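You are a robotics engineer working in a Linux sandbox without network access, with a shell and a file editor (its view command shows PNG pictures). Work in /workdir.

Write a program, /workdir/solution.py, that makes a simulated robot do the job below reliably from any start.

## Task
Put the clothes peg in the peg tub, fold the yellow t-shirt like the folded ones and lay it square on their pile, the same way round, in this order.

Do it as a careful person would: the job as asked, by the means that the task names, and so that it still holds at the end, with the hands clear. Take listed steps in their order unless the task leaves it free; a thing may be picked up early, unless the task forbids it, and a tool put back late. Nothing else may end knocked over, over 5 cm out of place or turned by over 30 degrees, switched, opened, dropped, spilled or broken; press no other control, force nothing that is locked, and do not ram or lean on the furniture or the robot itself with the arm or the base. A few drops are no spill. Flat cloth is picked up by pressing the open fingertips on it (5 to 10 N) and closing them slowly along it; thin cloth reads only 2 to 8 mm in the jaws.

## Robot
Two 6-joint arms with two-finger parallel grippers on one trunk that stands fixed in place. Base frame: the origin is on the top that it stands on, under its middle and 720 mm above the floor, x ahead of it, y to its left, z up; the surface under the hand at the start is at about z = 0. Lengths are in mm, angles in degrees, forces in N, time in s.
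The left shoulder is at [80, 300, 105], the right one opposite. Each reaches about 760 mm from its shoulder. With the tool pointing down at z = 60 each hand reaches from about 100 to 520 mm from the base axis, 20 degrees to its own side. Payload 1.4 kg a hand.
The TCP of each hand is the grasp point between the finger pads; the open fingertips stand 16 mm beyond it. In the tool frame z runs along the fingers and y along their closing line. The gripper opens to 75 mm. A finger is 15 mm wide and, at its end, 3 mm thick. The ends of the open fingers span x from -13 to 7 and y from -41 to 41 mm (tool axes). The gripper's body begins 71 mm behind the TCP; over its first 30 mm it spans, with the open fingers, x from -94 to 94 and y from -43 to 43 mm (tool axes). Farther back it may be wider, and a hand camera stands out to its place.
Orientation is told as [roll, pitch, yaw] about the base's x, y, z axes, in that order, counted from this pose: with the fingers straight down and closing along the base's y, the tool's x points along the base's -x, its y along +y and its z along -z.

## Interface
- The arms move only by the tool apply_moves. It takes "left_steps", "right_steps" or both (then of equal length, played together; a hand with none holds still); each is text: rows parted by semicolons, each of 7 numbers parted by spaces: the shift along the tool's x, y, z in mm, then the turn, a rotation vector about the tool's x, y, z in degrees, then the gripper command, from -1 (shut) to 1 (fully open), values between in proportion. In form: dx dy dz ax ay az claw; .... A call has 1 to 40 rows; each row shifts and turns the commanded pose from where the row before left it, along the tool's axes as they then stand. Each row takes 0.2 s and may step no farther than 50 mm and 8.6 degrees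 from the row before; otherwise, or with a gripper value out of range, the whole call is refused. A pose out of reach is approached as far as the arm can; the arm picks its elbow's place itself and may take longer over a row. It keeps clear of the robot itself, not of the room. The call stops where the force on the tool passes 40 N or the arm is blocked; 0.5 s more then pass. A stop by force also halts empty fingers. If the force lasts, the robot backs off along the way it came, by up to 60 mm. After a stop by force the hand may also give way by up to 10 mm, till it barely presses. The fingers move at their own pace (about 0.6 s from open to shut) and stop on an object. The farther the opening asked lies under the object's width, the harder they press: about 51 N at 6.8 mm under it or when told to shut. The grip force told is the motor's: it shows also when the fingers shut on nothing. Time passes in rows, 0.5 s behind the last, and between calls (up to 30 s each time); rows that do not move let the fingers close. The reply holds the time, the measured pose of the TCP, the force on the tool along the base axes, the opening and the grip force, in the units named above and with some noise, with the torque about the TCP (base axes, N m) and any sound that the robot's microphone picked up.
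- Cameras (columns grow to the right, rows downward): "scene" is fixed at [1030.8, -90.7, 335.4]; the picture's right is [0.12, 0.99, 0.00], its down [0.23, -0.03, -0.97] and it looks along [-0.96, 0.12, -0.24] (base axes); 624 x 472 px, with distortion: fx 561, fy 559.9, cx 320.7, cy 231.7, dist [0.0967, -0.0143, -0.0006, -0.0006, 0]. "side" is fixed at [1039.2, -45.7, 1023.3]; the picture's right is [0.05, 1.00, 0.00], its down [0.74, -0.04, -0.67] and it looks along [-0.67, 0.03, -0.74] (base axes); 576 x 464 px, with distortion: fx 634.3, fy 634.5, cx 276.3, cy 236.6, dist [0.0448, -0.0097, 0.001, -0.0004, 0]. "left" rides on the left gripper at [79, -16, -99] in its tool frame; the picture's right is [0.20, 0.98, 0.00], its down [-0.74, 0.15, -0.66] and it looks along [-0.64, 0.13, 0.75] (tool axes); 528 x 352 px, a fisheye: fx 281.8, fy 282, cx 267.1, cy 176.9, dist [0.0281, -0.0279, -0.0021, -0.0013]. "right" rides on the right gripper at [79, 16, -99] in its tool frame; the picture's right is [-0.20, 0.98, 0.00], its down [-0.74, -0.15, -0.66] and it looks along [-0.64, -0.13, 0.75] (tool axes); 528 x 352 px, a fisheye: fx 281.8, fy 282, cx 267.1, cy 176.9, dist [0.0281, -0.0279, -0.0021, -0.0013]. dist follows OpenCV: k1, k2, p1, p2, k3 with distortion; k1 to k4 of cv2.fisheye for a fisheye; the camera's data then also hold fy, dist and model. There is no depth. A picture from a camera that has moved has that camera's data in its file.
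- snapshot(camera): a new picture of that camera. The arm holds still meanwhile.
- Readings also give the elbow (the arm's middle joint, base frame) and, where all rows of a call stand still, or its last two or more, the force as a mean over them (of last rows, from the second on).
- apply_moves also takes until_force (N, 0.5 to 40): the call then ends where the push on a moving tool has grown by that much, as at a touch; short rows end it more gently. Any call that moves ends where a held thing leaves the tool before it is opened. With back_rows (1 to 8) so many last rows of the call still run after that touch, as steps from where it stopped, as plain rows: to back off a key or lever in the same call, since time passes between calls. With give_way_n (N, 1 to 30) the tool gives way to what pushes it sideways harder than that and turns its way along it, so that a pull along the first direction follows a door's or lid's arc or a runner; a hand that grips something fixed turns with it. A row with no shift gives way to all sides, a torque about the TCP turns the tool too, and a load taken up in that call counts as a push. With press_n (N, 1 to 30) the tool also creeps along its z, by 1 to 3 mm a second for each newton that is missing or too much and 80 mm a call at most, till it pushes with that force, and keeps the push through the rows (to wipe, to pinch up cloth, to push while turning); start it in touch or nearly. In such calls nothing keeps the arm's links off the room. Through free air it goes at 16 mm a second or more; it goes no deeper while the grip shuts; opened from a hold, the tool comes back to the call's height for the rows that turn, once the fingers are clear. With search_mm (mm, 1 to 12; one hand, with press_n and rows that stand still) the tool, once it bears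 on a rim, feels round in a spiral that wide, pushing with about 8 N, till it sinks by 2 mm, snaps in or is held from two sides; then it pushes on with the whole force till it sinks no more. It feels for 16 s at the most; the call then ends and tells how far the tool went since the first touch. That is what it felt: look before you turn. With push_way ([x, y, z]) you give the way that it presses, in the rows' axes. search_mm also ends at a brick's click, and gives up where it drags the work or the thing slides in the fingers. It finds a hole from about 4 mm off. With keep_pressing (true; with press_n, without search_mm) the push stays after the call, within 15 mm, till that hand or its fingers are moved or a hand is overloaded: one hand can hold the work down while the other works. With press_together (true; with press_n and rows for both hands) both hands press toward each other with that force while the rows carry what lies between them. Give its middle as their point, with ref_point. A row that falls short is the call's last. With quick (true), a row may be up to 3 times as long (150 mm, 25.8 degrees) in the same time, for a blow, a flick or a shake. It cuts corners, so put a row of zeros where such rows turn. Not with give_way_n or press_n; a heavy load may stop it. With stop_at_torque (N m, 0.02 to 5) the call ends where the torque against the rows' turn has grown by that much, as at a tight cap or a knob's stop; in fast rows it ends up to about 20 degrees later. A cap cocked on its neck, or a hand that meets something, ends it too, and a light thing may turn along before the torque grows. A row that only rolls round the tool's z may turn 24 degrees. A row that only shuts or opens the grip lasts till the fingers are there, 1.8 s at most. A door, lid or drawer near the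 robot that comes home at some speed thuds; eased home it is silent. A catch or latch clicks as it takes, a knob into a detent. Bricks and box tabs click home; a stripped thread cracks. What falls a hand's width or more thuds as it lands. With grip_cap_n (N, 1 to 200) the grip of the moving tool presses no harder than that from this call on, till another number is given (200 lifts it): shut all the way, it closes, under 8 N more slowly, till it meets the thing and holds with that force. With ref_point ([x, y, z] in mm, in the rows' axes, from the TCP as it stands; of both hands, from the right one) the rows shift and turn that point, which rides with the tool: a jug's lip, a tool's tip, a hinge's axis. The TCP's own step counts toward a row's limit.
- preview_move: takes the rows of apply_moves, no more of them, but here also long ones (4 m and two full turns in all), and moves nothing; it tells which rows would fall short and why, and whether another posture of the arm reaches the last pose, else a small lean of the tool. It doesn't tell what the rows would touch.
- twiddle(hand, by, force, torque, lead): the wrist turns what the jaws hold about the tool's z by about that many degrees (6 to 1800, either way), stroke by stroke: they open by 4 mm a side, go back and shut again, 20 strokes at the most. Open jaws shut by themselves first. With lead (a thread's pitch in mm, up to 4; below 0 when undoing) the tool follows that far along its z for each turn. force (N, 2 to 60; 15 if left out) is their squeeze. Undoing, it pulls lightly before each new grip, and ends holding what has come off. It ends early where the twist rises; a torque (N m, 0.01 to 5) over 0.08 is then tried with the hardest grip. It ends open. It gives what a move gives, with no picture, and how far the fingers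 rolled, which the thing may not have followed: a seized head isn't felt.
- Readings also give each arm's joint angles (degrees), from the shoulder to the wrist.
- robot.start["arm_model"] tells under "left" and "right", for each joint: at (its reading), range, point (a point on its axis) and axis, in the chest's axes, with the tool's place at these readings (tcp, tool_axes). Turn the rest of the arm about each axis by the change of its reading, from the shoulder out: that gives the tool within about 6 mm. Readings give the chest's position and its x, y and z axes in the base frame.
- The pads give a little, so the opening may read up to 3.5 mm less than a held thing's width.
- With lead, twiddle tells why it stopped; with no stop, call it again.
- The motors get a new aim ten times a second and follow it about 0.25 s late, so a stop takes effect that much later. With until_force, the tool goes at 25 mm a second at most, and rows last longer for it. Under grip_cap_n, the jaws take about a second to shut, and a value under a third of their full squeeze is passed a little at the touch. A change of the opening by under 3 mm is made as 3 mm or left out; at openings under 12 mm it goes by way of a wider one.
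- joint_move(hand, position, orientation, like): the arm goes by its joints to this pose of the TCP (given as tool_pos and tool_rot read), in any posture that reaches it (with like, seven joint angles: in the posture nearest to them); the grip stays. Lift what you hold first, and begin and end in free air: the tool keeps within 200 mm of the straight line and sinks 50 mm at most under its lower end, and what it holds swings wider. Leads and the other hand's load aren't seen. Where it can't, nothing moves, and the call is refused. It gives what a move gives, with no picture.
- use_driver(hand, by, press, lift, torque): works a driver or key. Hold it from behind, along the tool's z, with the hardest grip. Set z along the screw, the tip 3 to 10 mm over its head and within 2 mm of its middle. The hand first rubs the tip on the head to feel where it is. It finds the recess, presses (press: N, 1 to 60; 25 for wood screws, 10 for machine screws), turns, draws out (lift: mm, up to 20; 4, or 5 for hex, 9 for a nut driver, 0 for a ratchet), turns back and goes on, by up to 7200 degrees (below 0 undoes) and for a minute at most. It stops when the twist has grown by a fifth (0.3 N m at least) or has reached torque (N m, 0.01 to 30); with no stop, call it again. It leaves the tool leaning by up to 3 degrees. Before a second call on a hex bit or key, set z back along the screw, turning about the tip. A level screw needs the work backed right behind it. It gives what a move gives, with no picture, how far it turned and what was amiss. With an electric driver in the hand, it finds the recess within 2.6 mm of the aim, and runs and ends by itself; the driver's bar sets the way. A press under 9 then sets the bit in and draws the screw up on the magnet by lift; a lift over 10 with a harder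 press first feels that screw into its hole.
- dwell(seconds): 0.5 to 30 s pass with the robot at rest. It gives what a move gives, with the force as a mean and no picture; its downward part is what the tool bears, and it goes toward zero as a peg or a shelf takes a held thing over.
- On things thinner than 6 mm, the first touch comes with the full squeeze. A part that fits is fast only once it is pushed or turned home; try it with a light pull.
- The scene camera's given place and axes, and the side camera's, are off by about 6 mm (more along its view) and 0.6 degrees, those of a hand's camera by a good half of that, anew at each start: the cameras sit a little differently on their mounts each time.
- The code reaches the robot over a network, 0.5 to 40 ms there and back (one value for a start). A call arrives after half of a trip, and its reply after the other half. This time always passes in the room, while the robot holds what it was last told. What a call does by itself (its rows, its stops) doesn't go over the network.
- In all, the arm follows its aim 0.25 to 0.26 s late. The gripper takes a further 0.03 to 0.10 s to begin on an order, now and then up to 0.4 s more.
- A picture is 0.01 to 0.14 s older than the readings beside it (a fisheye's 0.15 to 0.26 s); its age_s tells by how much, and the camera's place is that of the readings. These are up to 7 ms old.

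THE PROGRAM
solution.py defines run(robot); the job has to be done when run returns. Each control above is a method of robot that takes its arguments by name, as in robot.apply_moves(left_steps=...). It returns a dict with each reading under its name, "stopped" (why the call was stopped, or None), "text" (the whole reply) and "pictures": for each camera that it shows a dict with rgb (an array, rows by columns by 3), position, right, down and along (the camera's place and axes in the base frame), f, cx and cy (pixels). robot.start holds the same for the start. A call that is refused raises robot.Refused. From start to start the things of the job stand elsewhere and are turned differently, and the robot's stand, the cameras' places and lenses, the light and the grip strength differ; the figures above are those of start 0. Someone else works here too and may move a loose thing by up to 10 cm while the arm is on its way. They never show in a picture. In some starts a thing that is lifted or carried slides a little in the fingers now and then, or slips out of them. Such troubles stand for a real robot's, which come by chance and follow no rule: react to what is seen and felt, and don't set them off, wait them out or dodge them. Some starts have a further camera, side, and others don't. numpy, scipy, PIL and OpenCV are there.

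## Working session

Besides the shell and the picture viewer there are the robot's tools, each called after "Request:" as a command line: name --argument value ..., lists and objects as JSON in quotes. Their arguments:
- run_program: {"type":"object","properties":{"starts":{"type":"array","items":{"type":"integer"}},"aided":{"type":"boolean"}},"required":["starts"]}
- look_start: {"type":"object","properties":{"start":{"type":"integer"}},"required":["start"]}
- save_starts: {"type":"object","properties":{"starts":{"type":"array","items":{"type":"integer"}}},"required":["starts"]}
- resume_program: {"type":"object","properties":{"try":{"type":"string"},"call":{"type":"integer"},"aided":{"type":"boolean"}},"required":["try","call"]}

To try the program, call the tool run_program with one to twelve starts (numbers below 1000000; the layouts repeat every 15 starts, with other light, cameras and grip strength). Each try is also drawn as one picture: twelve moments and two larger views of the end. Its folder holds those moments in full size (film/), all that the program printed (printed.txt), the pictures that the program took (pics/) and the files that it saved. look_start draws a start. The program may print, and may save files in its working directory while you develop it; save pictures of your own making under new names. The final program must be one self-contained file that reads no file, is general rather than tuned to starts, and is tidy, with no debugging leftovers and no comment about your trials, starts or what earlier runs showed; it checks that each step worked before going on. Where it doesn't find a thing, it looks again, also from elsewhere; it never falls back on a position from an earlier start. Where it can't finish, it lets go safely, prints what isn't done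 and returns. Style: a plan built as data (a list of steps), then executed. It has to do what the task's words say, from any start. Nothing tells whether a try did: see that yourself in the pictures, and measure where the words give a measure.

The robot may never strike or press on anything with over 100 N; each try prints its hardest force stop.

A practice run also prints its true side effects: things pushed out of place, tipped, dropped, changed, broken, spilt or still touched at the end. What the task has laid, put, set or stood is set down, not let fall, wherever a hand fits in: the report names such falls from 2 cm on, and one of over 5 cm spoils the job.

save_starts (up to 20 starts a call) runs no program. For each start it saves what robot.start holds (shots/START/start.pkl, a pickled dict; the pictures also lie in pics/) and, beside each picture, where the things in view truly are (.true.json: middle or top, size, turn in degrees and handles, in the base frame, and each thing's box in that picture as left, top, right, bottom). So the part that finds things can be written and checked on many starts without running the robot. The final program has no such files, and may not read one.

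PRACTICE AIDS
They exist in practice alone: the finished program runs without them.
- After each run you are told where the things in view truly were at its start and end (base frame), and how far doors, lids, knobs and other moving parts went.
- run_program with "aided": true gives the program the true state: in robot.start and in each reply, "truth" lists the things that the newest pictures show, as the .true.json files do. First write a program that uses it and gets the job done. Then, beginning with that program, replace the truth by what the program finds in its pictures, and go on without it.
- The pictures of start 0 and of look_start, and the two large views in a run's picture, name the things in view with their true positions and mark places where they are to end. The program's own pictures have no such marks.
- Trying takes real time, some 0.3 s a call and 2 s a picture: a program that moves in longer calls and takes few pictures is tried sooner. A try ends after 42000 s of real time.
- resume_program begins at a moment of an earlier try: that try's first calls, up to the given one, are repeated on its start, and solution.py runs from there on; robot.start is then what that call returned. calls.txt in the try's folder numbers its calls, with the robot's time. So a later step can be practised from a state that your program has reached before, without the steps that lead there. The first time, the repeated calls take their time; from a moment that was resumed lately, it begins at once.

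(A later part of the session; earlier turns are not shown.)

View /workdir/view/a.png

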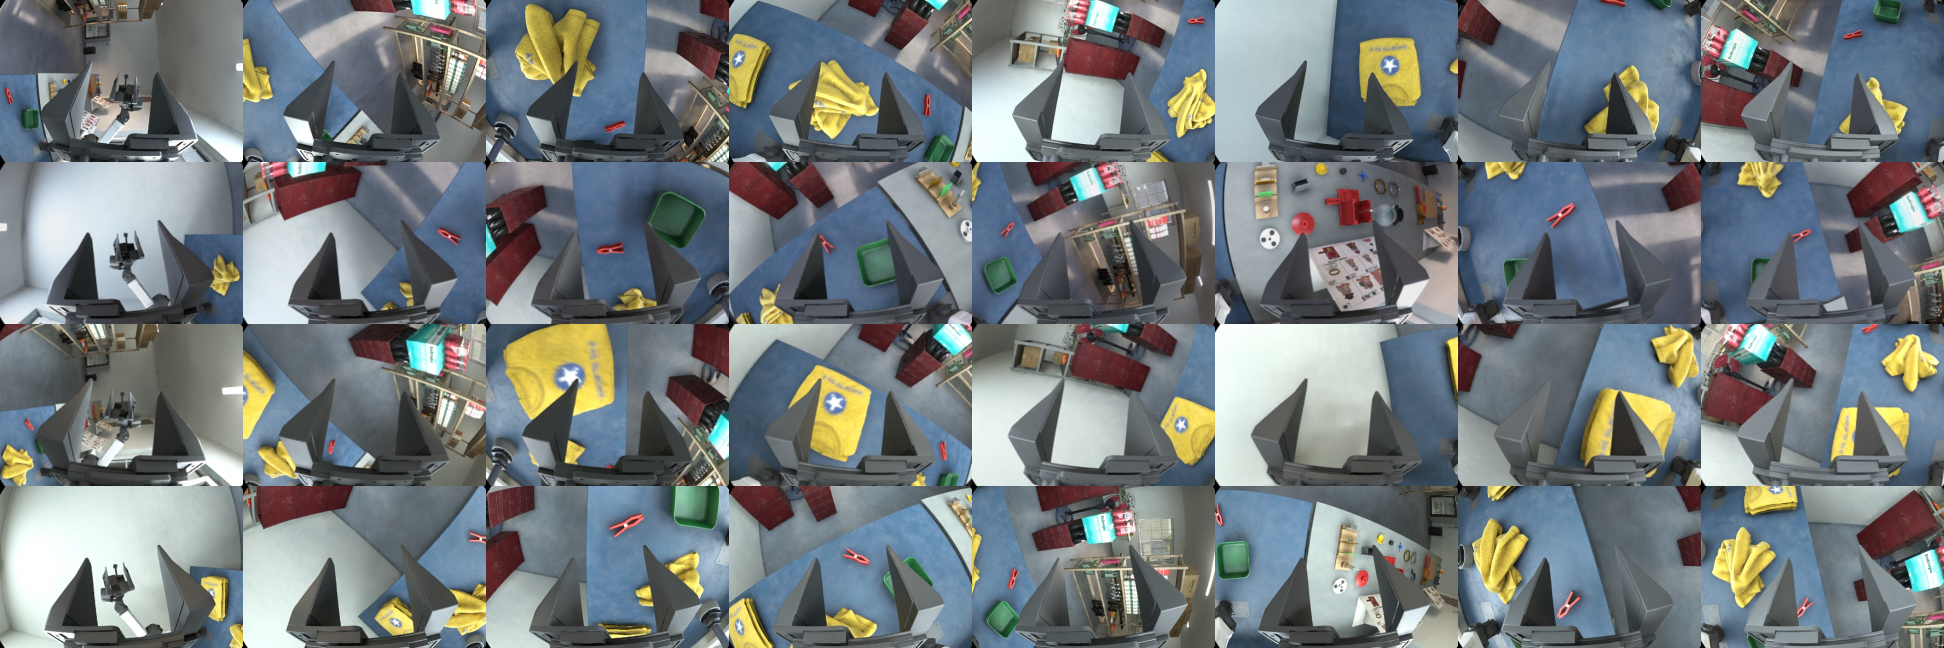

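```bash
cd /workdir; ls dev dev/src; wc -l dev/src/* dev/*.py; cat dev/src/a_geo.py dev/src/b_hands.py
```

```text
dev:
ba1.py
ba2.py
cam.py
chk1.py
dbg.py
e1.py
e10.py
e11.py
e12.py
e13.py
e2.py
e3.py
e4.py
e5.py
e6.py
e7.py
e8.py
e9.py
fit1.py
fit2.py
harness.py
kin.py
lib0.py
lib1.py
lib2.py
lib3.py
lib4.py
looks.py
mk.py
mont.py
off.py
poses.py
poses2.py
pv.py
show.py
src
t_ik.py

dev/src:
a_geo.py
b_hands.py
c_calib.py
d_vision.py
   243 dev/src/a_geo.py
   186 dev/src/b_hands.py
   125 dev/src/c_calib.py
    63 dev/src/d_vision.py
    56 dev/ba1.py
    55 dev/ba2.py
    21 dev/cam.py
    27 dev/chk1.py
    50 dev/dbg.py
    13 dev/e1.py
    21 dev/e10.py
   155 dev/e11.py
   114 dev/e12.py
   113 dev/e13.py
    23 dev/e2.py
    10 dev/e3.py
    10 dev/e4.py
    20 dev/e5.py
    18 dev/e6.py
    23 dev/e7.py
    20 dev/e8.py
    18 dev/e9.py
    45 dev/fit1.py
    31 dev/fit2.py
    27 dev/harness.py
    42 dev/kin.py
    97 dev/lib0.py
   127 dev/lib1.py
   148 dev/lib2.py
    40 dev/lib3.py
    13 dev/lib4.py
    27 dev/looks.py
    12 dev/mk.py
    12 dev/mont.py
    21 dev/off.py
    38 dev/poses.py
    41 dev/poses2.py
    14 dev/pv.py
    22 dev/show.py
    15 dev/t_ik.py
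  2156 total
"""Put the clothes peg in its tub, then fold the yellow t-shirt and lay it on the pile."""
import re
from dataclasses import dataclass, replace

import cv2
import numpy as np
from scipy import ndimage, optimize
from scipy.spatial import cKDTree
from scipy.spatial.transform import Rotation

HANDS = ("left", "right")
DOWN = np.diag([-1.0, 1.0, -1.0])  # tool axes with the fingers down, closing along y
TIP = np.array([-3.0, 0.0, 16.0])  # middle of the fingertips in the tool frame
OPEN = 75.0
BEHIND = -70.0  # the elbows stay ahead of this
MARGIN = 3.0  # degrees that the joints keep from their limits


class Trouble(Exception):
    """A step did not work."""


# ---------------------------------------------------------------- geometry

def unit(degrees):
    return np.array([np.cos(np.radians(degrees)), np.sin(np.radians(degrees))])


def bearing(v):
    return float(np.degrees(np.arctan2(v[1], v[0])))


def wrap(degrees, period=360.0):
    return (degrees + period / 2) % period - period / 2


def norm(v):
    return float(np.linalg.norm(v))


def turn(axis, degrees):
    return Rotation.from_rotvec(np.radians(degrees) * np.asarray(axis, float)).as_matrix()


def turn_z(degrees):
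    return turn([0, 0, 1], degrees)


def rotation_vector(matrix):
    return Rotation.from_matrix(matrix).as_rotvec()


def cross_matrix(v):
    return np.cross(np.eye(3), np.asarray(v)[..., None, :])


def at_height(xy, z):
    return np.array([xy[0], xy[1], z], float)


def tool_axes(heading, tilt=0.0):
    """Fingers that lean toward `heading` by `tilt`; their closing line stays level."""
    return turn_z(heading) @ turn([0, -1, 0], tilt) @ DOWN


class Picture:
    """A picture with its camera's place, axes and lens."""

    def __init__(self, data):
        self.rgb = np.asarray(data["rgb"])
        self.position = np.array(data["position"], float)
        self.axes = np.array([data["right"], data["down"], data["along"]], float)
        self.focal = np.array([data["f"], data.get("fy", data["f"])])
        self.centre = np.array([data["cx"], data["cy"]])
        self.dist = np.r_[data.get("dist", []), np.zeros(5)][:4]

    def correct(self, error):
        self.position = self.position + error[:3]
        self.axes = self.axes @ Rotation.from_rotvec(error[3:]).as_matrix().T

    def stretch(self, angle):
        return 1 + np.polyval(np.r_[self.dist[::-1], 0], angle * angle)

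    def project(self, points):
        d = (np.asarray(points, float) - self.position) @ self.axes.T
        radius = np.hypot(d[..., 0], d[..., 1]) + 1e-9
        angle = np.arctan2(radius, d[..., 2])
        pixels = d[..., :2] * (angle * self.stretch(angle) / radius)[..., None] * self.focal + self.centre
        pixels[angle > 1.08] = -100
        return pixels

    def rays(self, pixels):
        xy = (np.asarray(pixels, float) - self.centre) / self.focal
        radius = angle = np.linalg.norm(xy, axis=-1) + 1e-9
        for _ in range(8):
            angle = radius / self.stretch(angle)
        local = np.concatenate([xy * (np.sin(angle) / radius)[..., None], np.cos(angle)[..., None]], -1)
        return local @ self.axes

    def on_level(self, pixels, z):
        rays = self.rays(pixels)
        return (self.position + rays * ((z - self.position[2]) / rays[..., 2:]))[..., :2]


# ---------------------------------------------------------------- the arms

class Arm:
    """Kinematics of one arm, and the error between its readings and its true pose."""

    # Spread of the errors: joint zeros, joint sag, base shift and lean, camera mount.
    SPREAD = np.r_[0.025, 0.012, 0.015, 0.04, 0.04, 0.04, 0.001, 0.001, 0.004, 0.006,
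                   1.5, 1.5, 2.0, 0.005, 0.01, 4.0, 4.0, 4.0, 0.004, 0.004, 0.004]
    STIFFNESS = 1000 * np.array([100, 100, 100, 28, 15, 15])  # N mm per radian
    USUAL = np.r_[np.zeros(6), 0.001, 0.0, 0.006, 0.012, np.zeros(11)]

    def __init__(self, model, chest):
        used = [i for i, axis in enumerate(model["axis"]) if norm(axis) > 0.5]
        self.used = used
        self.at = np.array(model["at"])[used]
        self.range = np.array(model["range"])[used]
        self.points = np.array(model["point"])[used] + chest
        self.axes = np.array([np.array(model["axis"][i]) / norm(model["axis"][i]) for i in used])
        self.tcp = np.array(model["tcp"]) + chest
        self.tool = Rotation.from_matrix(np.array(model["tool_axes"]).T).as_matrix()
        self.base = self.points[0, :2]
        self.sign = np.sign(self.axes[0, 2])
        shoulder, elbow, wrist, swivel, roll = self.points[1:]
        centre = roll + self.axes[5] * ((swivel - roll) @ self.axes[5])
        self.shoulder = np.array([norm(shoulder[:2] - self.base), shoulder[2]])
        self.links = norm(elbow - shoulder), norm(wrist - elbow), norm(centre - wrist)
        self.crook = np.degrees(np.arccos((wrist - elbow)[2] / self.links[1])) - self.at[1] - self.at[2]
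        self.hand = self.tool.T @ (self.tcp - centre)
        self.errors = self.USUAL.copy()

    def azimuth(self, xy):
        return bearing(np.asarray(xy)[:2] - self.base)

    def radius(self, xy):
        return norm(np.asarray(xy)[:2] - self.base)

    def forward(self, joints):
        """TCP, tool axes, joint points and joint axes at these readings."""
        rotation, shift, points, axes = np.eye(3), np.zeros(3), [], []
        for point, axis, angle in zip(self.points, self.axes, np.asarray(joints) - self.at):
            points.append(rotation @ point + shift)
            axes.append(rotation @ axis)
            step = turn(axis, angle)
            shift = rotation @ (point - step @ point) + shift
            rotation = rotation @ step
        return rotation @ self.tcp + shift, rotation @ self.tool, np.array(points), np.array(axes)

    def inverse(self, tcp, tool):
        """Joint readings for poses, and by how many degrees they keep in range and the elbow off the wall behind."""
        centre = tcp - tool @ self.hand - at_height(self.base, 0)
        azimuth = np.arctan2(centre[..., 1], centre[..., 0])
        cos, sin = np.cos(azimuth)[..., None], np.sin(azimuth)[..., None]
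        out, left, up = tool[..., 0, :] * cos + tool[..., 1, :] * sin, tool[..., 1, :] * cos - tool[..., 0, :] * sin, tool[..., 2, :]
        pitch = np.arctan2(out[..., 2], up[..., 2]) % (2 * np.pi)
        level = out * np.cos(pitch)[..., None] - up * np.sin(pitch)[..., None]
        roll = np.arctan2(-level[..., 1], level[..., 0])
        upper, fore, wrist = self.links
        reach = np.hypot(centre[..., 0], centre[..., 1]) - wrist * np.sin(pitch) - self.shoulder[0]
        rise = centre[..., 2] - wrist * np.cos(pitch) - self.shoulder[1]
        cosine = (reach ** 2 + rise ** 2 - upper ** 2 - fore ** 2) / (2 * upper * fore)
        bend = np.arccos(np.clip(cosine, -1, 1))
        lift = np.arctan2(reach, rise) - np.arctan2(fore * np.sin(bend), upper + fore * np.cos(bend))
        elbow = self.base[0] + (self.shoulder[0] + upper * np.sin(lift)) * np.cos(azimuth)
        joints = np.stack([self.sign * azimuth, lift, bend, pitch - lift - bend,
                           -self.sign * np.arcsin(np.clip(left[..., 2], -1, 1)), self.sign * roll], -1)
        joints = np.degrees(joints) + [0, 0, -self.crook, self.crook, 90, 0]
        margin = np.minimum(joints - self.range[:, 0], self.range[:, 1] - joints).min(-1)
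        return joints, np.min([margin, 200 * (0.995 - cosine), (elbow - BEHIND) / 4, 115 - np.degrees(abs(azimuth))], 0)

    def yielding(self, joints, point, force):
        """How far the soft joints let a point on the tool shift and turn under a force."""
        _, _, points, axes = self.forward(joints)
        shifts = np.cross(axes, point - points)
        angles = shifts @ force / self.STIFFNESS
        return np.r_[angles @ shifts, angles @ axes]

    def error_basis(self, joints, point, camera):
        """How each error shifts and turns a point that rides on the tool."""
        tcp, tool, points, axes = self.forward(joints)
        by_joint = np.vstack([np.cross(axes, point - points).T, axes.T])
        parts = [(points[1] + points[2]) / 2, (points[2] + points[3]) / 2, *points[3:], tcp - 90 * tool[:, 2]]
        weights = np.array([10, 7, 3.5, 3.5, 3.5, 6]) / 1000
        torques = [sum(w * np.cross(part - points[j], [0, 0, -1]) @ axes[j]
                       for w, part, link in zip(weights, parts, (1, 2, 2, 3, 4, 5)) if link >= j)
                   for j in range(1, 5)]
        by_base = np.block([[np.eye(3), -cross_matrix(point - at_height(self.base, 0))], [np.zeros((3, 3)), np.eye(3)]])
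        by_mount = np.kron(np.eye(2), tool) * camera
        return np.hstack([by_joint, by_joint[:, 1:5] * (np.array(torques) - [5, 5, 0.5, 0]), by_base[:, :5], by_mount])

    def error(self, joints, point, camera=False):
        return self.error_basis(joints, point, camera) @ self.errors

    def true_pose(self, tcp, tool):
        error = self.error(self.inverse(tcp, tool)[0], tcp)
        return tcp + error[:3], Rotation.from_rotvec(error[3:]).as_matrix() @ tool

    def read_pose(self, tcp, tool):
        """What the readings show when the tool truly has this pose."""
        pose = tcp, tool
        for _ in range(2):
            error = self.error(self.inverse(*pose)[0], pose[0])
            pose = tcp - error[:3], Rotation.from_rotvec(-error[3:]).as_matrix() @ tool
        return pose

    def within_reach(self, tcp, tool):
        """The pose, leaned and if need be shifted outward or inward no more than the joints ask for."""
        if self.inverse(tcp, tool)[1] > MARGIN:
            return tcp, tool
        outward = at_height(unit(self.azimuth(tcp)), 0)
        leans = np.r_[-60:120:2.0]
        tools = Rotation.from_rotvec(np.radians(leans)[:, None] * np.cross(outward, [0, 0, 1])).as_matrix() @ tool
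        for shifts in np.zeros(1), np.r_[-150:250:5.0]:
            places = tcp + shifts[:, None, None] * outward
            margins = self.inverse(places, np.broadcast_to(tools, (len(shifts), *tools.shape)))[1]
            cost = np.abs(leans) + 5 * np.abs(shifts)[:, None] + 1000 * np.maximum(MARGIN - margins, 0)
            if margins.max() > MARGIN:
                break
        shift, lean = np.unravel_index(cost.argmin(), cost.shape)
        return places[shift, 0], tools[lean]

    def least_tilt(self, tip, heading, tilt):
        """The tilt nearest above the given one that reaches a place with the closing line level, or None."""
        tilts = tilt + np.r_[0:46:2.0]
        tools = turn_z(heading) @ Rotation.from_rotvec(np.radians(tilts)[:, None] * [0, -1, 0]).as_matrix() @ DOWN
        fine = self.inverse(tip - tools @ TIP, tools)[1] > MARGIN + 2
        return tilts[fine][0] if fine.any() else None

    def blend(self, start, end, share):
        """A pose part of the way along a straight line, turned as the wrist can follow."""
        def split(tcp, tool):
            local = turn_z(-self.azimuth(tcp)) @ tool
            axis = np.cross([0, 0, -1], local[:, 2])
            swing = axis * np.arctan2(norm(axis), -local[2, 2]) / (norm(axis) + 1e-12)
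            rest = Rotation.from_rotvec(-swing).as_matrix() @ local @ DOWN
            return np.r_[swing, bearing(rest[:, 0])]
        tcp = start[0] + (end[0] - start[0]) * share
        mix = split(*start) * (1 - share) + split(*end) * share
        tool = turn_z(self.azimuth(tcp)) @ Rotation.from_rotvec(mix[:3]).as_matrix() @ turn_z(mix[3]) @ DOWN
        return self.within_reach(tcp, tool)


@dataclass
class Way:
    """A waypoint: where the fingertips truly are to be, or else joint readings."""
    tip: object = None
    heading: float = None  # None: away from the arm's base
    tilt: float = 0.0
    opening: float = None
    joints: object = None
    press: float = 0.0  # N, downward
    rows: int = 1
    out: float = 0.0  # a further lean, away from the arm's base


def split_rows(rows, parts):
    """The same motion, with each row cut into so many equal parts."""
    return np.array([np.r_[Rotation.from_rotvec(-row[3:] * k / n, degrees=True).apply(row[:3]), row[3:]] / n
                     for row, n in zip(rows, parts) for k in range(n)])


class Hands:
    """Moves both hands through waypoints and takes pictures with their cameras."""

    def __init__(self, robot):
        self.robot = robot
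        self.reading = dict(robot.start)
        chest = np.array(robot.start["chest position"])
        self.arms = {h: Arm(robot.start["arm_model"][h], chest) for h in HANDS}
        self.command = {h: self.read(h) for h in HANDS}
        self.settled = {h: 1 for h in HANDS}
        self.lag = {h: np.zeros(6) for h in HANDS}
        self.aperture = {h: OPEN for h in HANDS}

    def read(self, hand):
        angles = Rotation.from_euler("xyz", self.reading[hand + "_tool_rot"], degrees=True)
        return np.array(self.reading[hand + "_tool_pos"], float), angles.as_matrix() @ DOWN

    def joints(self, hand):
        return np.array(self.reading[hand + "_joint angles"])[self.arms[hand].used]

    def pose(self, hand):
        return self.arms[hand].true_pose(*self.read(hand))

    def tip(self, hand):
        tcp, tool = self.pose(hand)
        return tcp + tool @ TIP

    def heading(self, hand):
        """The heading of the closing line, counted from the arm's azimuth so as not to wrap."""
        tcp, tool = self.pose(hand)
        azimuth = self.arms[hand].azimuth(tcp)
        return azimuth + wrap(bearing(tool[:, 1]) - 90 - azimuth)

    def opening(self, hand):
        return self.reading[hand + "_opening"]

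    def target(self, hand, way, fine):
        """The pose to command for a waypoint."""
        arm = self.arms[hand]
        if way.joints is not None:
            return arm.forward(way.joints)[:2]
        tip = np.array(way.tip, float)
        heading = arm.azimuth(tip) if way.heading is None else way.heading
        if hasattr(way, "tool"):
            tool = way.tool
        elif hasattr(way, "lean"):
            tool = turn(at_height(unit(way.lean[0] - 90), 0), way.lean[1]) @ tool_axes(heading)
        elif way.out:
            tool = turn(at_height(unit(arm.azimuth(tip) - 90), 0), way.out) @ tool_axes(heading, way.tilt)
        else:
            tool = tool_axes(heading, arm.least_tilt(tip, heading, way.tilt) or way.tilt)
        tcp, leaned = arm.within_reach(tip - tool @ TIP, tool)
        tcp, tool = arm.read_pose(tcp + (tool - leaned) @ TIP, leaned)
        extra = self.lag[hand] * fine
        if way.press:
            joints = arm.inverse(tcp, tool)[0]
            give = arm.yielding(joints, tip, [0, 0, -way.press])
            extra = extra + np.r_[give[:3] + np.cross(give[3:], tcp - tip), give[3:]]
        return arm.within_reach(tcp + extra[:3], Rotation.from_rotvec(extra[3:]).as_matrix() @ tool)

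    def stretch(self, hand, start, end, way, count):
        """The rows that lead from one pose to the next."""
        arm = self.arms[hand]
        first, last = arm.inverse(*start)[0], arm.inverse(*end)[0]
        poses = [arm.blend(start, end, share) if way.joints is None else arm.forward(first + (last - first) * share)
                 for share in np.arange(1, count) / count]
        poses = [start, *poses, end]
        return np.array([np.r_[a[1].T @ (b[0] - a[0]), np.degrees(rotation_vector(a[1].T @ b[1]))]
                         for a, b in zip(poses, poses[1:])])

    def move(self, ways, speed=230.0, rest=0, fine=False, touching=False, **options):
        """Plays the waypoints of one or both hands together; tells whether they got through.

        With `fine` the hands also make up for the lag that their last free move left."""
        for _ in range(4):
            rows, marks = self.rows(ways, speed, fine, options.get("quick"))
            for hand in ways:
                rows[hand] += [[0.0] * 6 + [self.aperture[hand]]] * rest
            ended = self.play(rows, options)
            for hand in ways:
                self.take_stock(hand, ended is None, fine or touching, touching)
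            if ended is None:
                return True
            done = int(np.searchsorted(marks, ended, "right"))
            if self.reading["stopped"] or done == len(marks):
                return not self.reading["stopped"]
            ways = {hand: listed[done:] for hand, listed in ways.items()}
        return False

    def rows(self, ways, speed, fine, quick):
        """Each hand's rows for the waypoints, and the number of the row that ends each waypoint."""
        limits = (148.0, 25.5) if quick else (49.5, 8.5)
        rows, counts = {h: [] for h in ways}, []
        for together in zip(*ways.values()):
            ends, count = {}, max(way.rows for way in together)
            for hand, way in zip(ways, together):
                ends[hand] = self.command[hand]
                if way.tip is not None or way.joints is not None:
                    ends[hand] = self.target(hand, way, fine)
                count = max(count, int(np.ceil(norm(ends[hand][0] - self.command[hand][0]) / (speed * 0.2))))
            for _ in range(3):
                steps = {h: self.stretch(h, self.command[h], ends[h], way, count) for h, way in zip(ways, together)}
                excess = np.max([np.linalg.norm(s.reshape(-1, 2, 3), axis=2) / limits for s in steps.values()], (0, 2))
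                if excess.max() <= 1:
                    break
                count = max(count + 1, int(np.ceil(excess.sum())))
            steps = {h: split_rows(s, np.maximum(np.int32(np.ceil(excess)), 1)) for h, s in steps.items()}
            count = max(map(len, steps.values()))
            counts.append(count)
            for hand, way in zip(ways, together):
                before = self.aperture[hand]
                self.aperture[hand] = before if way.opening is None else way.opening
                openings = np.linspace(before, self.aperture[hand], count + 1)[1:]
                rows[hand] += np.c_[steps[hand], openings if way.rows > 1 else [openings[-1]] * count].tolist()
                self.command[hand] = ends[hand]
        return rows, np.cumsum(counts)

    def play(self, rows, options):
        """Sends the rows; gives the number of the row that ended them early, if one did."""
        for first in range(0, max(map(len, rows.values())), 40):
            steps = {hand + "_steps": "; ".join(
                " ".join(f"{v:.3f}" for v in [*row[:6], -1 if row[6] < 11 else 2 * row[6] / OPEN - 1])
                for row in listed[first:first + 40]) for hand, listed in rows.items()}
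            self.reading = self.robot.apply_moves(**steps, **options)
            short = re.search(r"out of reach.*?rows? (\d+)", self.reading["text"])
            if short or self.reading["stopped"]:
                return first + (int(short[1]) if short else 0)
        return None

    def take_stock(self, hand, through, biased, touching):
        """Keeps track of the commanded pose, which the robot doesn't tell, and of the hand's lag behind it."""
        tcp, tool = self.read(hand)
        if not through:
            self.command[hand], self.settled[hand], self.lag[hand] = (tcp, tool), 1, np.zeros(6)
            return
        command_tcp, command_tool = self.command[hand]
        lag = np.r_[command_tcp - tcp, rotation_vector(command_tool @ tool.T)]
        if not biased:
            self.settled[hand] += 1
            drift = lag / self.settled[hand]
            self.command[hand] = command_tcp - drift[:3], Rotation.from_rotvec(-drift[3:]).as_matrix() @ command_tool
            lag = lag - drift
        if not touching:
            self.lag[hand] = lag

    def picture(self, hand):
        """A picture of a hand's camera, with the camera where it truly is."""
        picture = Picture(self.robot.snapshot(camera=hand)["pictures"][hand])
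        picture.joints, picture.hand = self.joints(hand), hand
        picture.correct(self.arms[hand].error(picture.joints, picture.position, camera=True))
        picture.free = clear_of_fingers(picture, *self.pose(hand), self.opening(hand))
        return picture


def clear_of_fingers(picture, tcp, tool, opening):
    """The pixels that the camera's own gripper doesn't hide."""
    finger = np.array([[8, 0, 16], [-13, 0, 16], [8, 4, 16], [-13, 4, 16], [9, 22, -66], [-30, -4, -58], [-30, 22, -66]])
    parts = [(finger + [0, opening / 2, 0]) * [1, side, 1] for side in (1, -1)]
    hidden = np.zeros(picture.rgb.shape[:2], np.uint8)
    for part in parts:
        pixels = picture.project(tcp + part @ tool.T)
        cv2.fillConvexPoly(hidden, cv2.convexHull(np.int32(pixels[pixels[:, 0] > -50])), 1)
    height, width = hidden.shape
    hidden[int(0.83 * height):, int(0.15 * width):int(0.85 * width)] = 1
    return cv2.dilate(hidden, cv2.getStructuringElement(cv2.MORPH_ELLIPSE, (17, 17))) == 0
```

```bash
cd /workdir; cat dev/src/c_calib.py dev/src/d_vision.py dev/dbg.py dev/harness.py dev/mk.py dev/off.py dev/show.py
```

```text
# ---------------------------------------------------------------- self-calibration

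def features(picture):
    grey = cv2.createCLAHE(3, (6, 6)).apply(cv2.cvtColor(picture.rgb, cv2.COLOR_RGB2GRAY))
    free = cv2.erode(np.uint8(picture.free), np.ones((21, 21)))
    points, looks = cv2.SIFT_create(1800, contrastThreshold=0.015, enable_precise_upscale=True).detectAndCompute(grey, free)
    pixels = np.array([point.pt for point in points])
    return pixels, np.sqrt(looks / looks.sum(1, keepdims=True)), picture.rays(pixels)


def matches(first, second, baseline):
    """Index pairs of the features that two pictures share."""
    likeness = first[1] @ second[1].T
    planes = np.cross(baseline, first[2])
    planes /= np.linalg.norm(planes, axis=1, keepdims=True)
    likeness[np.abs(np.float32(planes) @ np.float32(second[2]).T) > 0.18] = 0
    i, j, back = np.arange(len(likeness)), likeness.argmax(1), likeness.argmax(0)
    best = likeness[i, j]
    likeness[i, j] = 0
    good = (back[j] == i) & (best > 0.85) & (1 - best < 0.64 * (1 - likeness.max(1)))
    i, j = i[good], j[good]
    if len(i) < 12:
        return []
    ahead = Rotation.align_vectors([[0, 0, 1]], [first[2][i].mean(0) + second[2][j].mean(0)])[0]
    a, b = ahead.apply(first[2][i]), ahead.apply(second[2][j])
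    good = (a[:, 2] > 0.3) & (b[:, 2] > 0.3)
    if good.sum() < 12:
        return []
    a, b = a[good, :2] / a[good, 2:], b[good, :2] / b[good, 2:]
    fits = cv2.findEssentialMat(a, b, np.eye(3), cv2.RANSAC, 0.999, 0.005, 300)[1]
    if fits is None or fits.sum() < 12 or fits.mean() < 0.4:
        return []
    return list(zip(i[good][fits[:, 0] > 0], j[good][fits[:, 0] > 0]))


def sightings(pictures):
    """For each sighting of a spot seen more than once: its picture, spot, ray and whether it looks like the table."""
    found = [features(picture) for picture in pictures]
    parent = {}

    def root(key):
        while parent.setdefault(key, key) != key:
            key = parent[key]
        return key

    for a in range(len(pictures)):
        for b in range(a):
            for i, j in matches(found[a], found[b], pictures[b].position - pictures[a].position):
                parent[root((a, i))] = root((b, j))
    spots = {}
    for key in list(parent):
        spots.setdefault(root(key), []).append(key)
    spots = [spot for spot in spots.values() if len({view for view, _ in spot}) == len(spot)]
    if len(spots) < 100:
        raise Trouble("the hand cameras see too little to check the arms")
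    tops = [table_coloured(picture.rgb) for picture in pictures]
    rows = [(view, index, found[view][2][i], tops[view][tuple(np.int32(found[view][0][i][::-1]))])
            for index, spot in enumerate(spots) for view, i in spot]
    return [np.array(column) for column in zip(*rows)]


def calibrate(arms, pictures):
    """Bundle adjustment: finds the arms' errors from the pictures and puts the pictures' poses right."""
    view, spot, rays, blue = sightings(pictures)
    views, spots, size = len(pictures), spot.max() + 1, len(Arm.SPREAD)
    basis = np.zeros((views, 6, 2, size))
    for index, picture in enumerate(pictures):
        basis[index, :, HANDS.index(picture.hand)] = arms[picture.hand].error_basis(picture.joints, picture.position, True)
    basis = basis.reshape(6 * views, -1)
    gain = basis * np.tile(Arm.SPREAD, 2) ** 2
    prior = np.linalg.inv(gain @ basis.T + np.diag(np.tile([0.6] * 3 + [0.002] * 3, views) ** 2))
    origins = np.array([picture.position for picture in pictures])
    errors = np.zeros((views, 6))
    blue = np.bincount(spot, blue) > 0.7 * np.bincount(spot)
    on_table = np.zeros(spots, bool)

    def summed(index, count, values):
        total = np.zeros((count, *values.shape[1:]))
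        np.add.at(total, index, values)
        return total

    for step in range(40):
        seen = Rotation.from_rotvec(errors[view, 3:]).apply(rays)
        eyes = (origins + errors[:, :3])[view]
        if step in (0, 6, 12):
            across = np.eye(3) - seen[:, :, None] * seen[:, None]
            pull = np.einsum("nij,nj->ni", across, eyes) + 0.002 * (eyes + 900 * seen)
            points = np.linalg.solve(summed(spot, spots, across + 0.002 * np.eye(3)), summed(spot, spots, pull)[..., None])[..., 0]
        if step in (15, 20, 25, 30):
            on_table = blue & (np.abs(points[:, 2]) < (30 if step == 15 else 8)) & (np.abs(points[:, 1]) < 350)
        depth = np.linalg.norm(points[spot] - eyes, axis=1)
        toward = (points[spot] - eyes) / depth[:, None]
        miss = toward - seen
        off = np.linalg.norm(miss, axis=1)
        weight = (off < 0.012 if step > 20 else 1) / (1 + (off / max(0.003, 0.06 * 0.8 ** step)) ** 2) / 0.002 ** 2
        by_point = (np.eye(3) - toward[:, :, None] * toward[:, None]) / depth[:, None, None]
        slopes = np.concatenate([-by_point, cross_matrix(seen), by_point], 2)
        normal = np.einsum("n,nki,nkj->nij", weight, slopes, slopes)
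        push = -np.einsum("n,nki,nk->ni", weight, slopes, miss)
        point_normal, point_push = summed(spot, spots, normal[:, 6:, 6:]), summed(spot, spots, push[:, 6:])
        point_normal += np.eye(3) / (0.3 * np.bincount(spot, depth) / np.bincount(spot))[:, None, None] ** 2
        level = on_table / (1 + (points[:, 2] / 4) ** 2)
        point_normal[:, 2, 2] += level
        point_push[:, 2] -= level * points[:, 2]
        coupling = np.zeros((views, 6, spots, 3))
        coupling[view, :, spot] = normal[:, :6, 6:]
        coupling = coupling.reshape(6 * views, spots, 3)
        loose = np.linalg.inv(point_normal)
        passed = (coupling.transpose(1, 0, 2) @ loose).transpose(1, 0, 2).reshape(6 * views, -1)
        system = prior - passed @ coupling.reshape(6 * views, -1).T
        for index, block in enumerate(summed(view, views, normal[:, :6, :6])):
            system[6 * index:6 * index + 6, 6 * index:6 * index + 6] += block
        change = np.linalg.solve(system, summed(view, views, push[:, :6]).ravel() - prior @ errors.ravel()
                                 - passed @ point_push.ravel())
        points += np.einsum("nij,nj->ni", loose, point_push - np.einsum("inj,i->nj", coupling, change))
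        errors += change.reshape(views, 6)
    if np.mean(off < 0.006) < 0.5:
        raise Trouble("the hand cameras' pictures don't fit together")
    for hand, found in zip(HANDS, (gain.T @ prior @ errors.ravel()).reshape(2, size)):
        arms[hand].errors = arms[hand].errors + found
    for picture, error in zip(pictures, errors):
        picture.correct(error)
    return np.mean(off < 0.006), on_table.sum(), np.bincount(view, off < 0.006)


# ---------------------------------------------------------------- seeing the table

CELL = 2.0
CORNER = np.array([-80.0, -760.0])
GRID = np.stack(np.meshgrid(np.arange(380), np.arange(800), indexing="ij"), -1) * CELL + CORNER


def to_cells(xy):
    return (np.asarray(xy) - CORNER) / CELL


def sample(grid_values, xy):
    cells = np.moveaxis(to_cells(xy), -1, 0)
    return ndimage.map_coordinates(np.float32(grid_values), cells.reshape(2, -1), order=1, mode="nearest").reshape(cells.shape[1:])


def channels(rgb):
    return np.moveaxis(cv2.GaussianBlur(np.float32(rgb), (0, 0), 0.7), -1, 0)


def yellowness(rgb):
    red, green, blue = channels(rgb)
    return (np.minimum(red, green) - blue) / (np.maximum(red, green) + blue + 20)


def redness(rgb):
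    red, green, blue = channels(rgb)
    return (red - np.maximum(green, blue)) / (red + np.maximum(green, blue) + 20)


def greenness(rgb):
    red, green, blue = channels(rgb)
    return (green - np.maximum(red, blue)) / (green + np.maximum(red, blue) + 20)


def blueness(rgb):
    red, _, blue = channels(rgb)
    return (blue - red) / (blue + red + 20)


def table_coloured(rgb):
    return blueness(rgb) > 0.14


def from_above(picture, values, z=0.0, steepest=0.5):
    """A picture's values laid on a level, and where that level is in view."""
    points = np.dstack([GRID, np.full(GRID.shape[:2], z)])
    pixels = np.float32(picture.project(points))
    seen = cv2.remap(np.float32(picture.free), pixels, None, cv2.INTER_LINEAR) > 0.99
    seen &= (picture.position[2] - z) > steepest * np.linalg.norm(points - picture.position, axis=-1)
    return cv2.remap(values, pixels, None, cv2.INTER_LINEAR), seen


def yellow_from_above(pictures, z=3.0):
    """Where yellow cloth lies: some picture shows it and none shows the bare table. Also where nothing is known."""
    yellow, bare = np.zeros((2, *GRID.shape[:2]), bool)
    for picture in pictures:
        colour, seen = from_above(picture, np.dstack([yellowness(picture.rgb), blueness(picture.rgb)]), z)
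        yellow |= seen & (colour[..., 0] > 0.13)
        bare |= seen & (colour[..., 0] <= 0.13) & (ndimage.maximum_filter(colour[..., 1], 7) > 0.14)
    return yellow & ~bare, ~yellow & ~bare


import time, pickle
LOG=open('log.txt','w'); T0=time.time(); THINGS={}; NCALL=[0]; REC=[]
def say(*a): print(*a,file=LOG,flush=True)
def I(v): return str(np.round(np.array(v,float)).astype(int).tolist()).replace(' ','')
def note(r):
    for t in r.get('truth') or []:
        n=t['name']
        if n.startswith('folded'): n+=str(int(t['centre'][2]//21))
        THINGS[n]=t
def corner(i): t=THINGS['yellow t-shirt']; return np.array(t['own_corners'][i] if i<4 else t['neck'])
class Spy:
    def __init__(s,robot,start=None): s.r=robot; s.start=start or robot.start; s.Refused=robot.Refused; note(robot.start)
    def __getattr__(s,n):
        def f(**k):
            r=getattr(s.r,n)(**k); NCALL[0]+=1; note(r); return r
        return f
_move=Hands.move
def move(self,ways,*a,**k):
    import sys
    t=self.reading['clock']; ok=_move(self,ways,*a,**k); L=self.reading; s=THINGS.get('yellow t-shirt'); f=sys._getframe(1)
    def one(h):
        p,R=self.pose(h); y=R[:,1]; w=[w for w in ways[h] if w.tip is not None]
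        return f"|{h[0]} {I(self.tip(h))}"+(f"e{I(self.tip(h)-w[-1].tip)}" if w else '')+f" h{self.heading(h):.0f} t{np.degrees(np.arccos(-R[2,2])):.0f} lv{np.degrees(np.arcsin(y[2])):.1f} F{I(L[h+'_ft_force'])} op{L[h+'_opening']}/{L[h+'_finger_force']:.0f}"
    say(f"[{NCALL[0]} {time.time()-T0:.0f}s {L['clock']:.0f}+{L['clock']-t:.1f}] {f.f_code.co_name}",L['stopped'] or '',*[x[:150] for x in L['text'].split('\n') if not x.startswith(('stops so far','left_','right_','left joints','right joints','chest','clock'))],*[one(h) for h in ways],*(['T',I(s['own_corners']),I(s['neck'])] if s else []))
    return ok
Hands.move=move
_pic=Hands.picture
def picture(self,hand):
    p=_pic(self,hand); p.call=NCALL[0]; p.truth=dict(THINGS); REC.append(p); return p
Hands.picture=picture
def dump(hands,extra=None):
    pickle.dump(dict(pics=[p.__dict__ for p in REC],errors={h:hands.arms[h].errors for h in HANDS},extra=extra),open('rec.pkl','wb'))
def top_png(name,pics,marks=(),z=3.):
    acc=np.zeros((*GRID.shape[:2],3)); n=np.zeros(GRID.shape[:2])
    for p in pics:
        c,s=from_above(p,np.float32(p.rgb),z); s=s&(n==0); acc+=c*s[...,None]; n+=s
    im=np.uint8(acc/np.maximum(n,1)[...,None])[...,::-1].copy()
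    y,_=yellow_from_above(pics,z); cv2.drawContours(im,cv2.findContours(np.uint8(y),cv2.RETR_LIST,cv2.CHAIN_APPROX_NONE)[0],-1,(255,0,255),1)
    for x in range(0,601,100):
        for yy in range(-700,801,100): cv2.circle(im,tuple(np.int32(to_cells((x,yy))[::-1])),1,(255,255,255) if x and yy else (0,0,0),-1)
    if 'yellow t-shirt' in THINGS:
        for i in range(5): c=tuple(np.int32(to_cells(corner(i)[:2])[::-1])); cv2.circle(im,c,2,(0,0,255),-1); cv2.putText(im,str(i),c,0,.4,(0,0,255))
    for m in marks: cv2.drawMarker(im,tuple(np.int32(to_cells(np.array(m)[:2])[::-1])),(0,0,0),cv2.MARKER_CROSS,9)
    cv2.imwrite(f'top_{NCALL[0]:03d}_{name}.png',im)
def snap(hands,*cams):
    for c in cams:
        try: hands.robot.snapshot(camera=c)
        except Exception as e: pass

# ---- dev harness: steps with saved states
RESUME=None
def save_state(job,name):
    h=job.hands
    st=dict(start={k:v for k,v in h.robot.start.items() if k in('arm_model','chest position')},errors={k:a.errors for k,a in h.arms.items()},
            command=h.command,settled=h.settled,lag=h.lag,aperture=h.aperture,ncall=NCALL[0],things=dict(THINGS),
            attrs={k:v for k,v in job.__dict__.items() if k not in('hands','pics','pictures')})
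    pickle.dump(st,open(f'state_{NCALL[0]:03d}_{name}.pkl','wb'))
def make_job(robot,cls):
    if RESUME is None: return cls(Spy(robot))
    import base64,zlib
    st=pickle.loads(zlib.decompress(base64.b64decode(RESUME))); THINGS.update(st['things']); NCALL[0]=st['ncall']
    spy=Spy(robot,{**st['start'],**robot.start})
    if 'left_tool_pos' not in spy.start: spy.start.update(robot.dwell(seconds=0.5)); NCALL[0]+=1; note(spy.start)
    job=cls(spy); h=job.hands
    for k in HANDS: h.arms[k].errors=st['errors'][k]
    h.command,h.settled,h.lag,h.aperture=st['command'],st['settled'],st['lag'],st['aperture']; job.__dict__.update(st['attrs'])
    return job
def play(robot,cls,steps):
    job=make_job(robot,cls)
    try:
        for f in steps:
            say('==',f.__name__); f(job); save_state(job,f.__name__)
    except Exception:
        import traceback; say(traceback.format_exc())
    finally: dump(job.hands)
# usage: mk.py exp.py[,more.py] "step1 step2 ..." [run_dir_name step_name]
import sys,glob,base64,zlib
src=''.join(open(f).read() for f in sorted(glob.glob('/workdir/dev/src/*.py')))
src+=open('/workdir/dev/dbg.py').read()+open('/workdir/dev/harness.py').read()
for f in sys.argv[1].split(','): src+=open('/workdir/dev/'+f).read()
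if len(sys.argv)>3:
    f=sorted(glob.glob(f'/workdir/runs/{sys.argv[3]}/state_*_{sys.argv[4]}.pkl'))[-1]
    src+=f"\nRESUME={base64.b64encode(zlib.compress(open(f,'rb').read())).decode()!r}\n"
    print('resume',sys.argv[3],'call',int(f.split('state_')[1].split('_')[0]))
src+=f"\ndef run(robot): play(robot,XJob,[{','.join(sys.argv[2].split())}])\n"
open('/workdir/solution.py','w').write(src)
compile(src,'s','exec')
import glob,pickle,sys,os
exec(''.join(open(f).read() for f in sorted(glob.glob('/workdir/dev/src/*.py'))))
def load(run):
    d=pickle.load(open(f'/workdir/runs/{run}/rec.pkl','rb')); pics=[]
    for s in d['pics']:
        p=Picture.__new__(Picture); p.__dict__=s; pics.append(p)
    return pics
def ortho(pics,x0=40,x1=640,y0=-340,y1=340,z=3,res=1.0,marks=True,each=False):
    X,Y=np.meshgrid(np.arange(x0,x1,res),np.arange(y0,y1,res),indexing='ij'); P=np.dstack([X,Y,np.full(X.shape,z)])
    out=np.zeros((*X.shape,3),np.uint8); best=np.full(X.shape,1e9)
    for p in pics:
        px=np.float32(p.project(P)); s=cv2.remap(np.float32(p.free),px,None,cv2.INTER_LINEAR)>.99
        d=np.linalg.norm(P-p.position,axis=-1); d=d*d/(p.position[2]-z); s&=d<best; best[s]=d[s]
        out[s]=cv2.remap(p.rgb,px,None,cv2.INTER_CUBIC)[s]
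    im=out[...,::-1].copy(); c=lambda q:(int((q[1]-y0)/res),int((q[0]-x0)/res))
    for x in range(0,701,100):
        for y in range(-700,801,100): cv2.circle(im,c((x,y)),2,(255,255,255) if x!=300 and y else (0,0,0),-1)
    t=getattr(pics[-1],'truth',{}).get('yellow t-shirt')
    if t and marks:
        for i,q in enumerate(t['own_corners']+[t['neck']]): cv2.circle(im,c(q),3,(0,0,255),-1); cv2.putText(im,str(i),c(q),0,.5,(0,0,255))
    return im
# show.py run n_ortho patterns...   (side pictures are cropped; H from env)
exec(open('/workdir/dev/off.py').read())
run=sys.argv[1]
if run=='last': run=sorted(os.listdir('/workdir/runs'))[-1]
p=load(run); ims=[]
for pat in sys.argv[3:]:
    skip=int(pat.split(':')[1]) if ':' in pat else 0; pat=pat.split(':')[0]
    L=[cv2.imread(f) for f in sorted(glob.glob(f'/workdir/runs/{run}/pics/*{pat}.png')) if '/000_' not in f][skip:]
    ims+=[i[int(.15*len(i)):int(.9*len(i)),int(.1*i.shape[1]):] if pat=='side' else i for i in L]
groups=[]
for q in p:
    if groups and q.call==groups[-1][-1].call+1: groups[-1].append(q)
    else: groups.append([q])
n=int(sys.argv[2]); O=[ortho(g,20,620,-340,400,res=1.2) for g in groups[-n:]] if n else []
H=int(os.environ.get('H',330))
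ims=[cv2.resize(i,(int(i.shape[1]*H/i.shape[0]),H),interpolation=cv2.INTER_AREA) for i in ims+O]
rows=[[]]
for i in ims:
    if sum(j.shape[1] for j in rows[-1])+i.shape[1]>2000: rows.append([])
    rows[-1].append(i)
rows=[np.hstack(r) for r in rows]; W=max(r.shape[1] for r in rows)
cv2.imwrite('/workdir/view/a.png',np.vstack([np.pad(r,((0,0),(0,W-r.shape[1]),(0,0))) for r in rows]))
```

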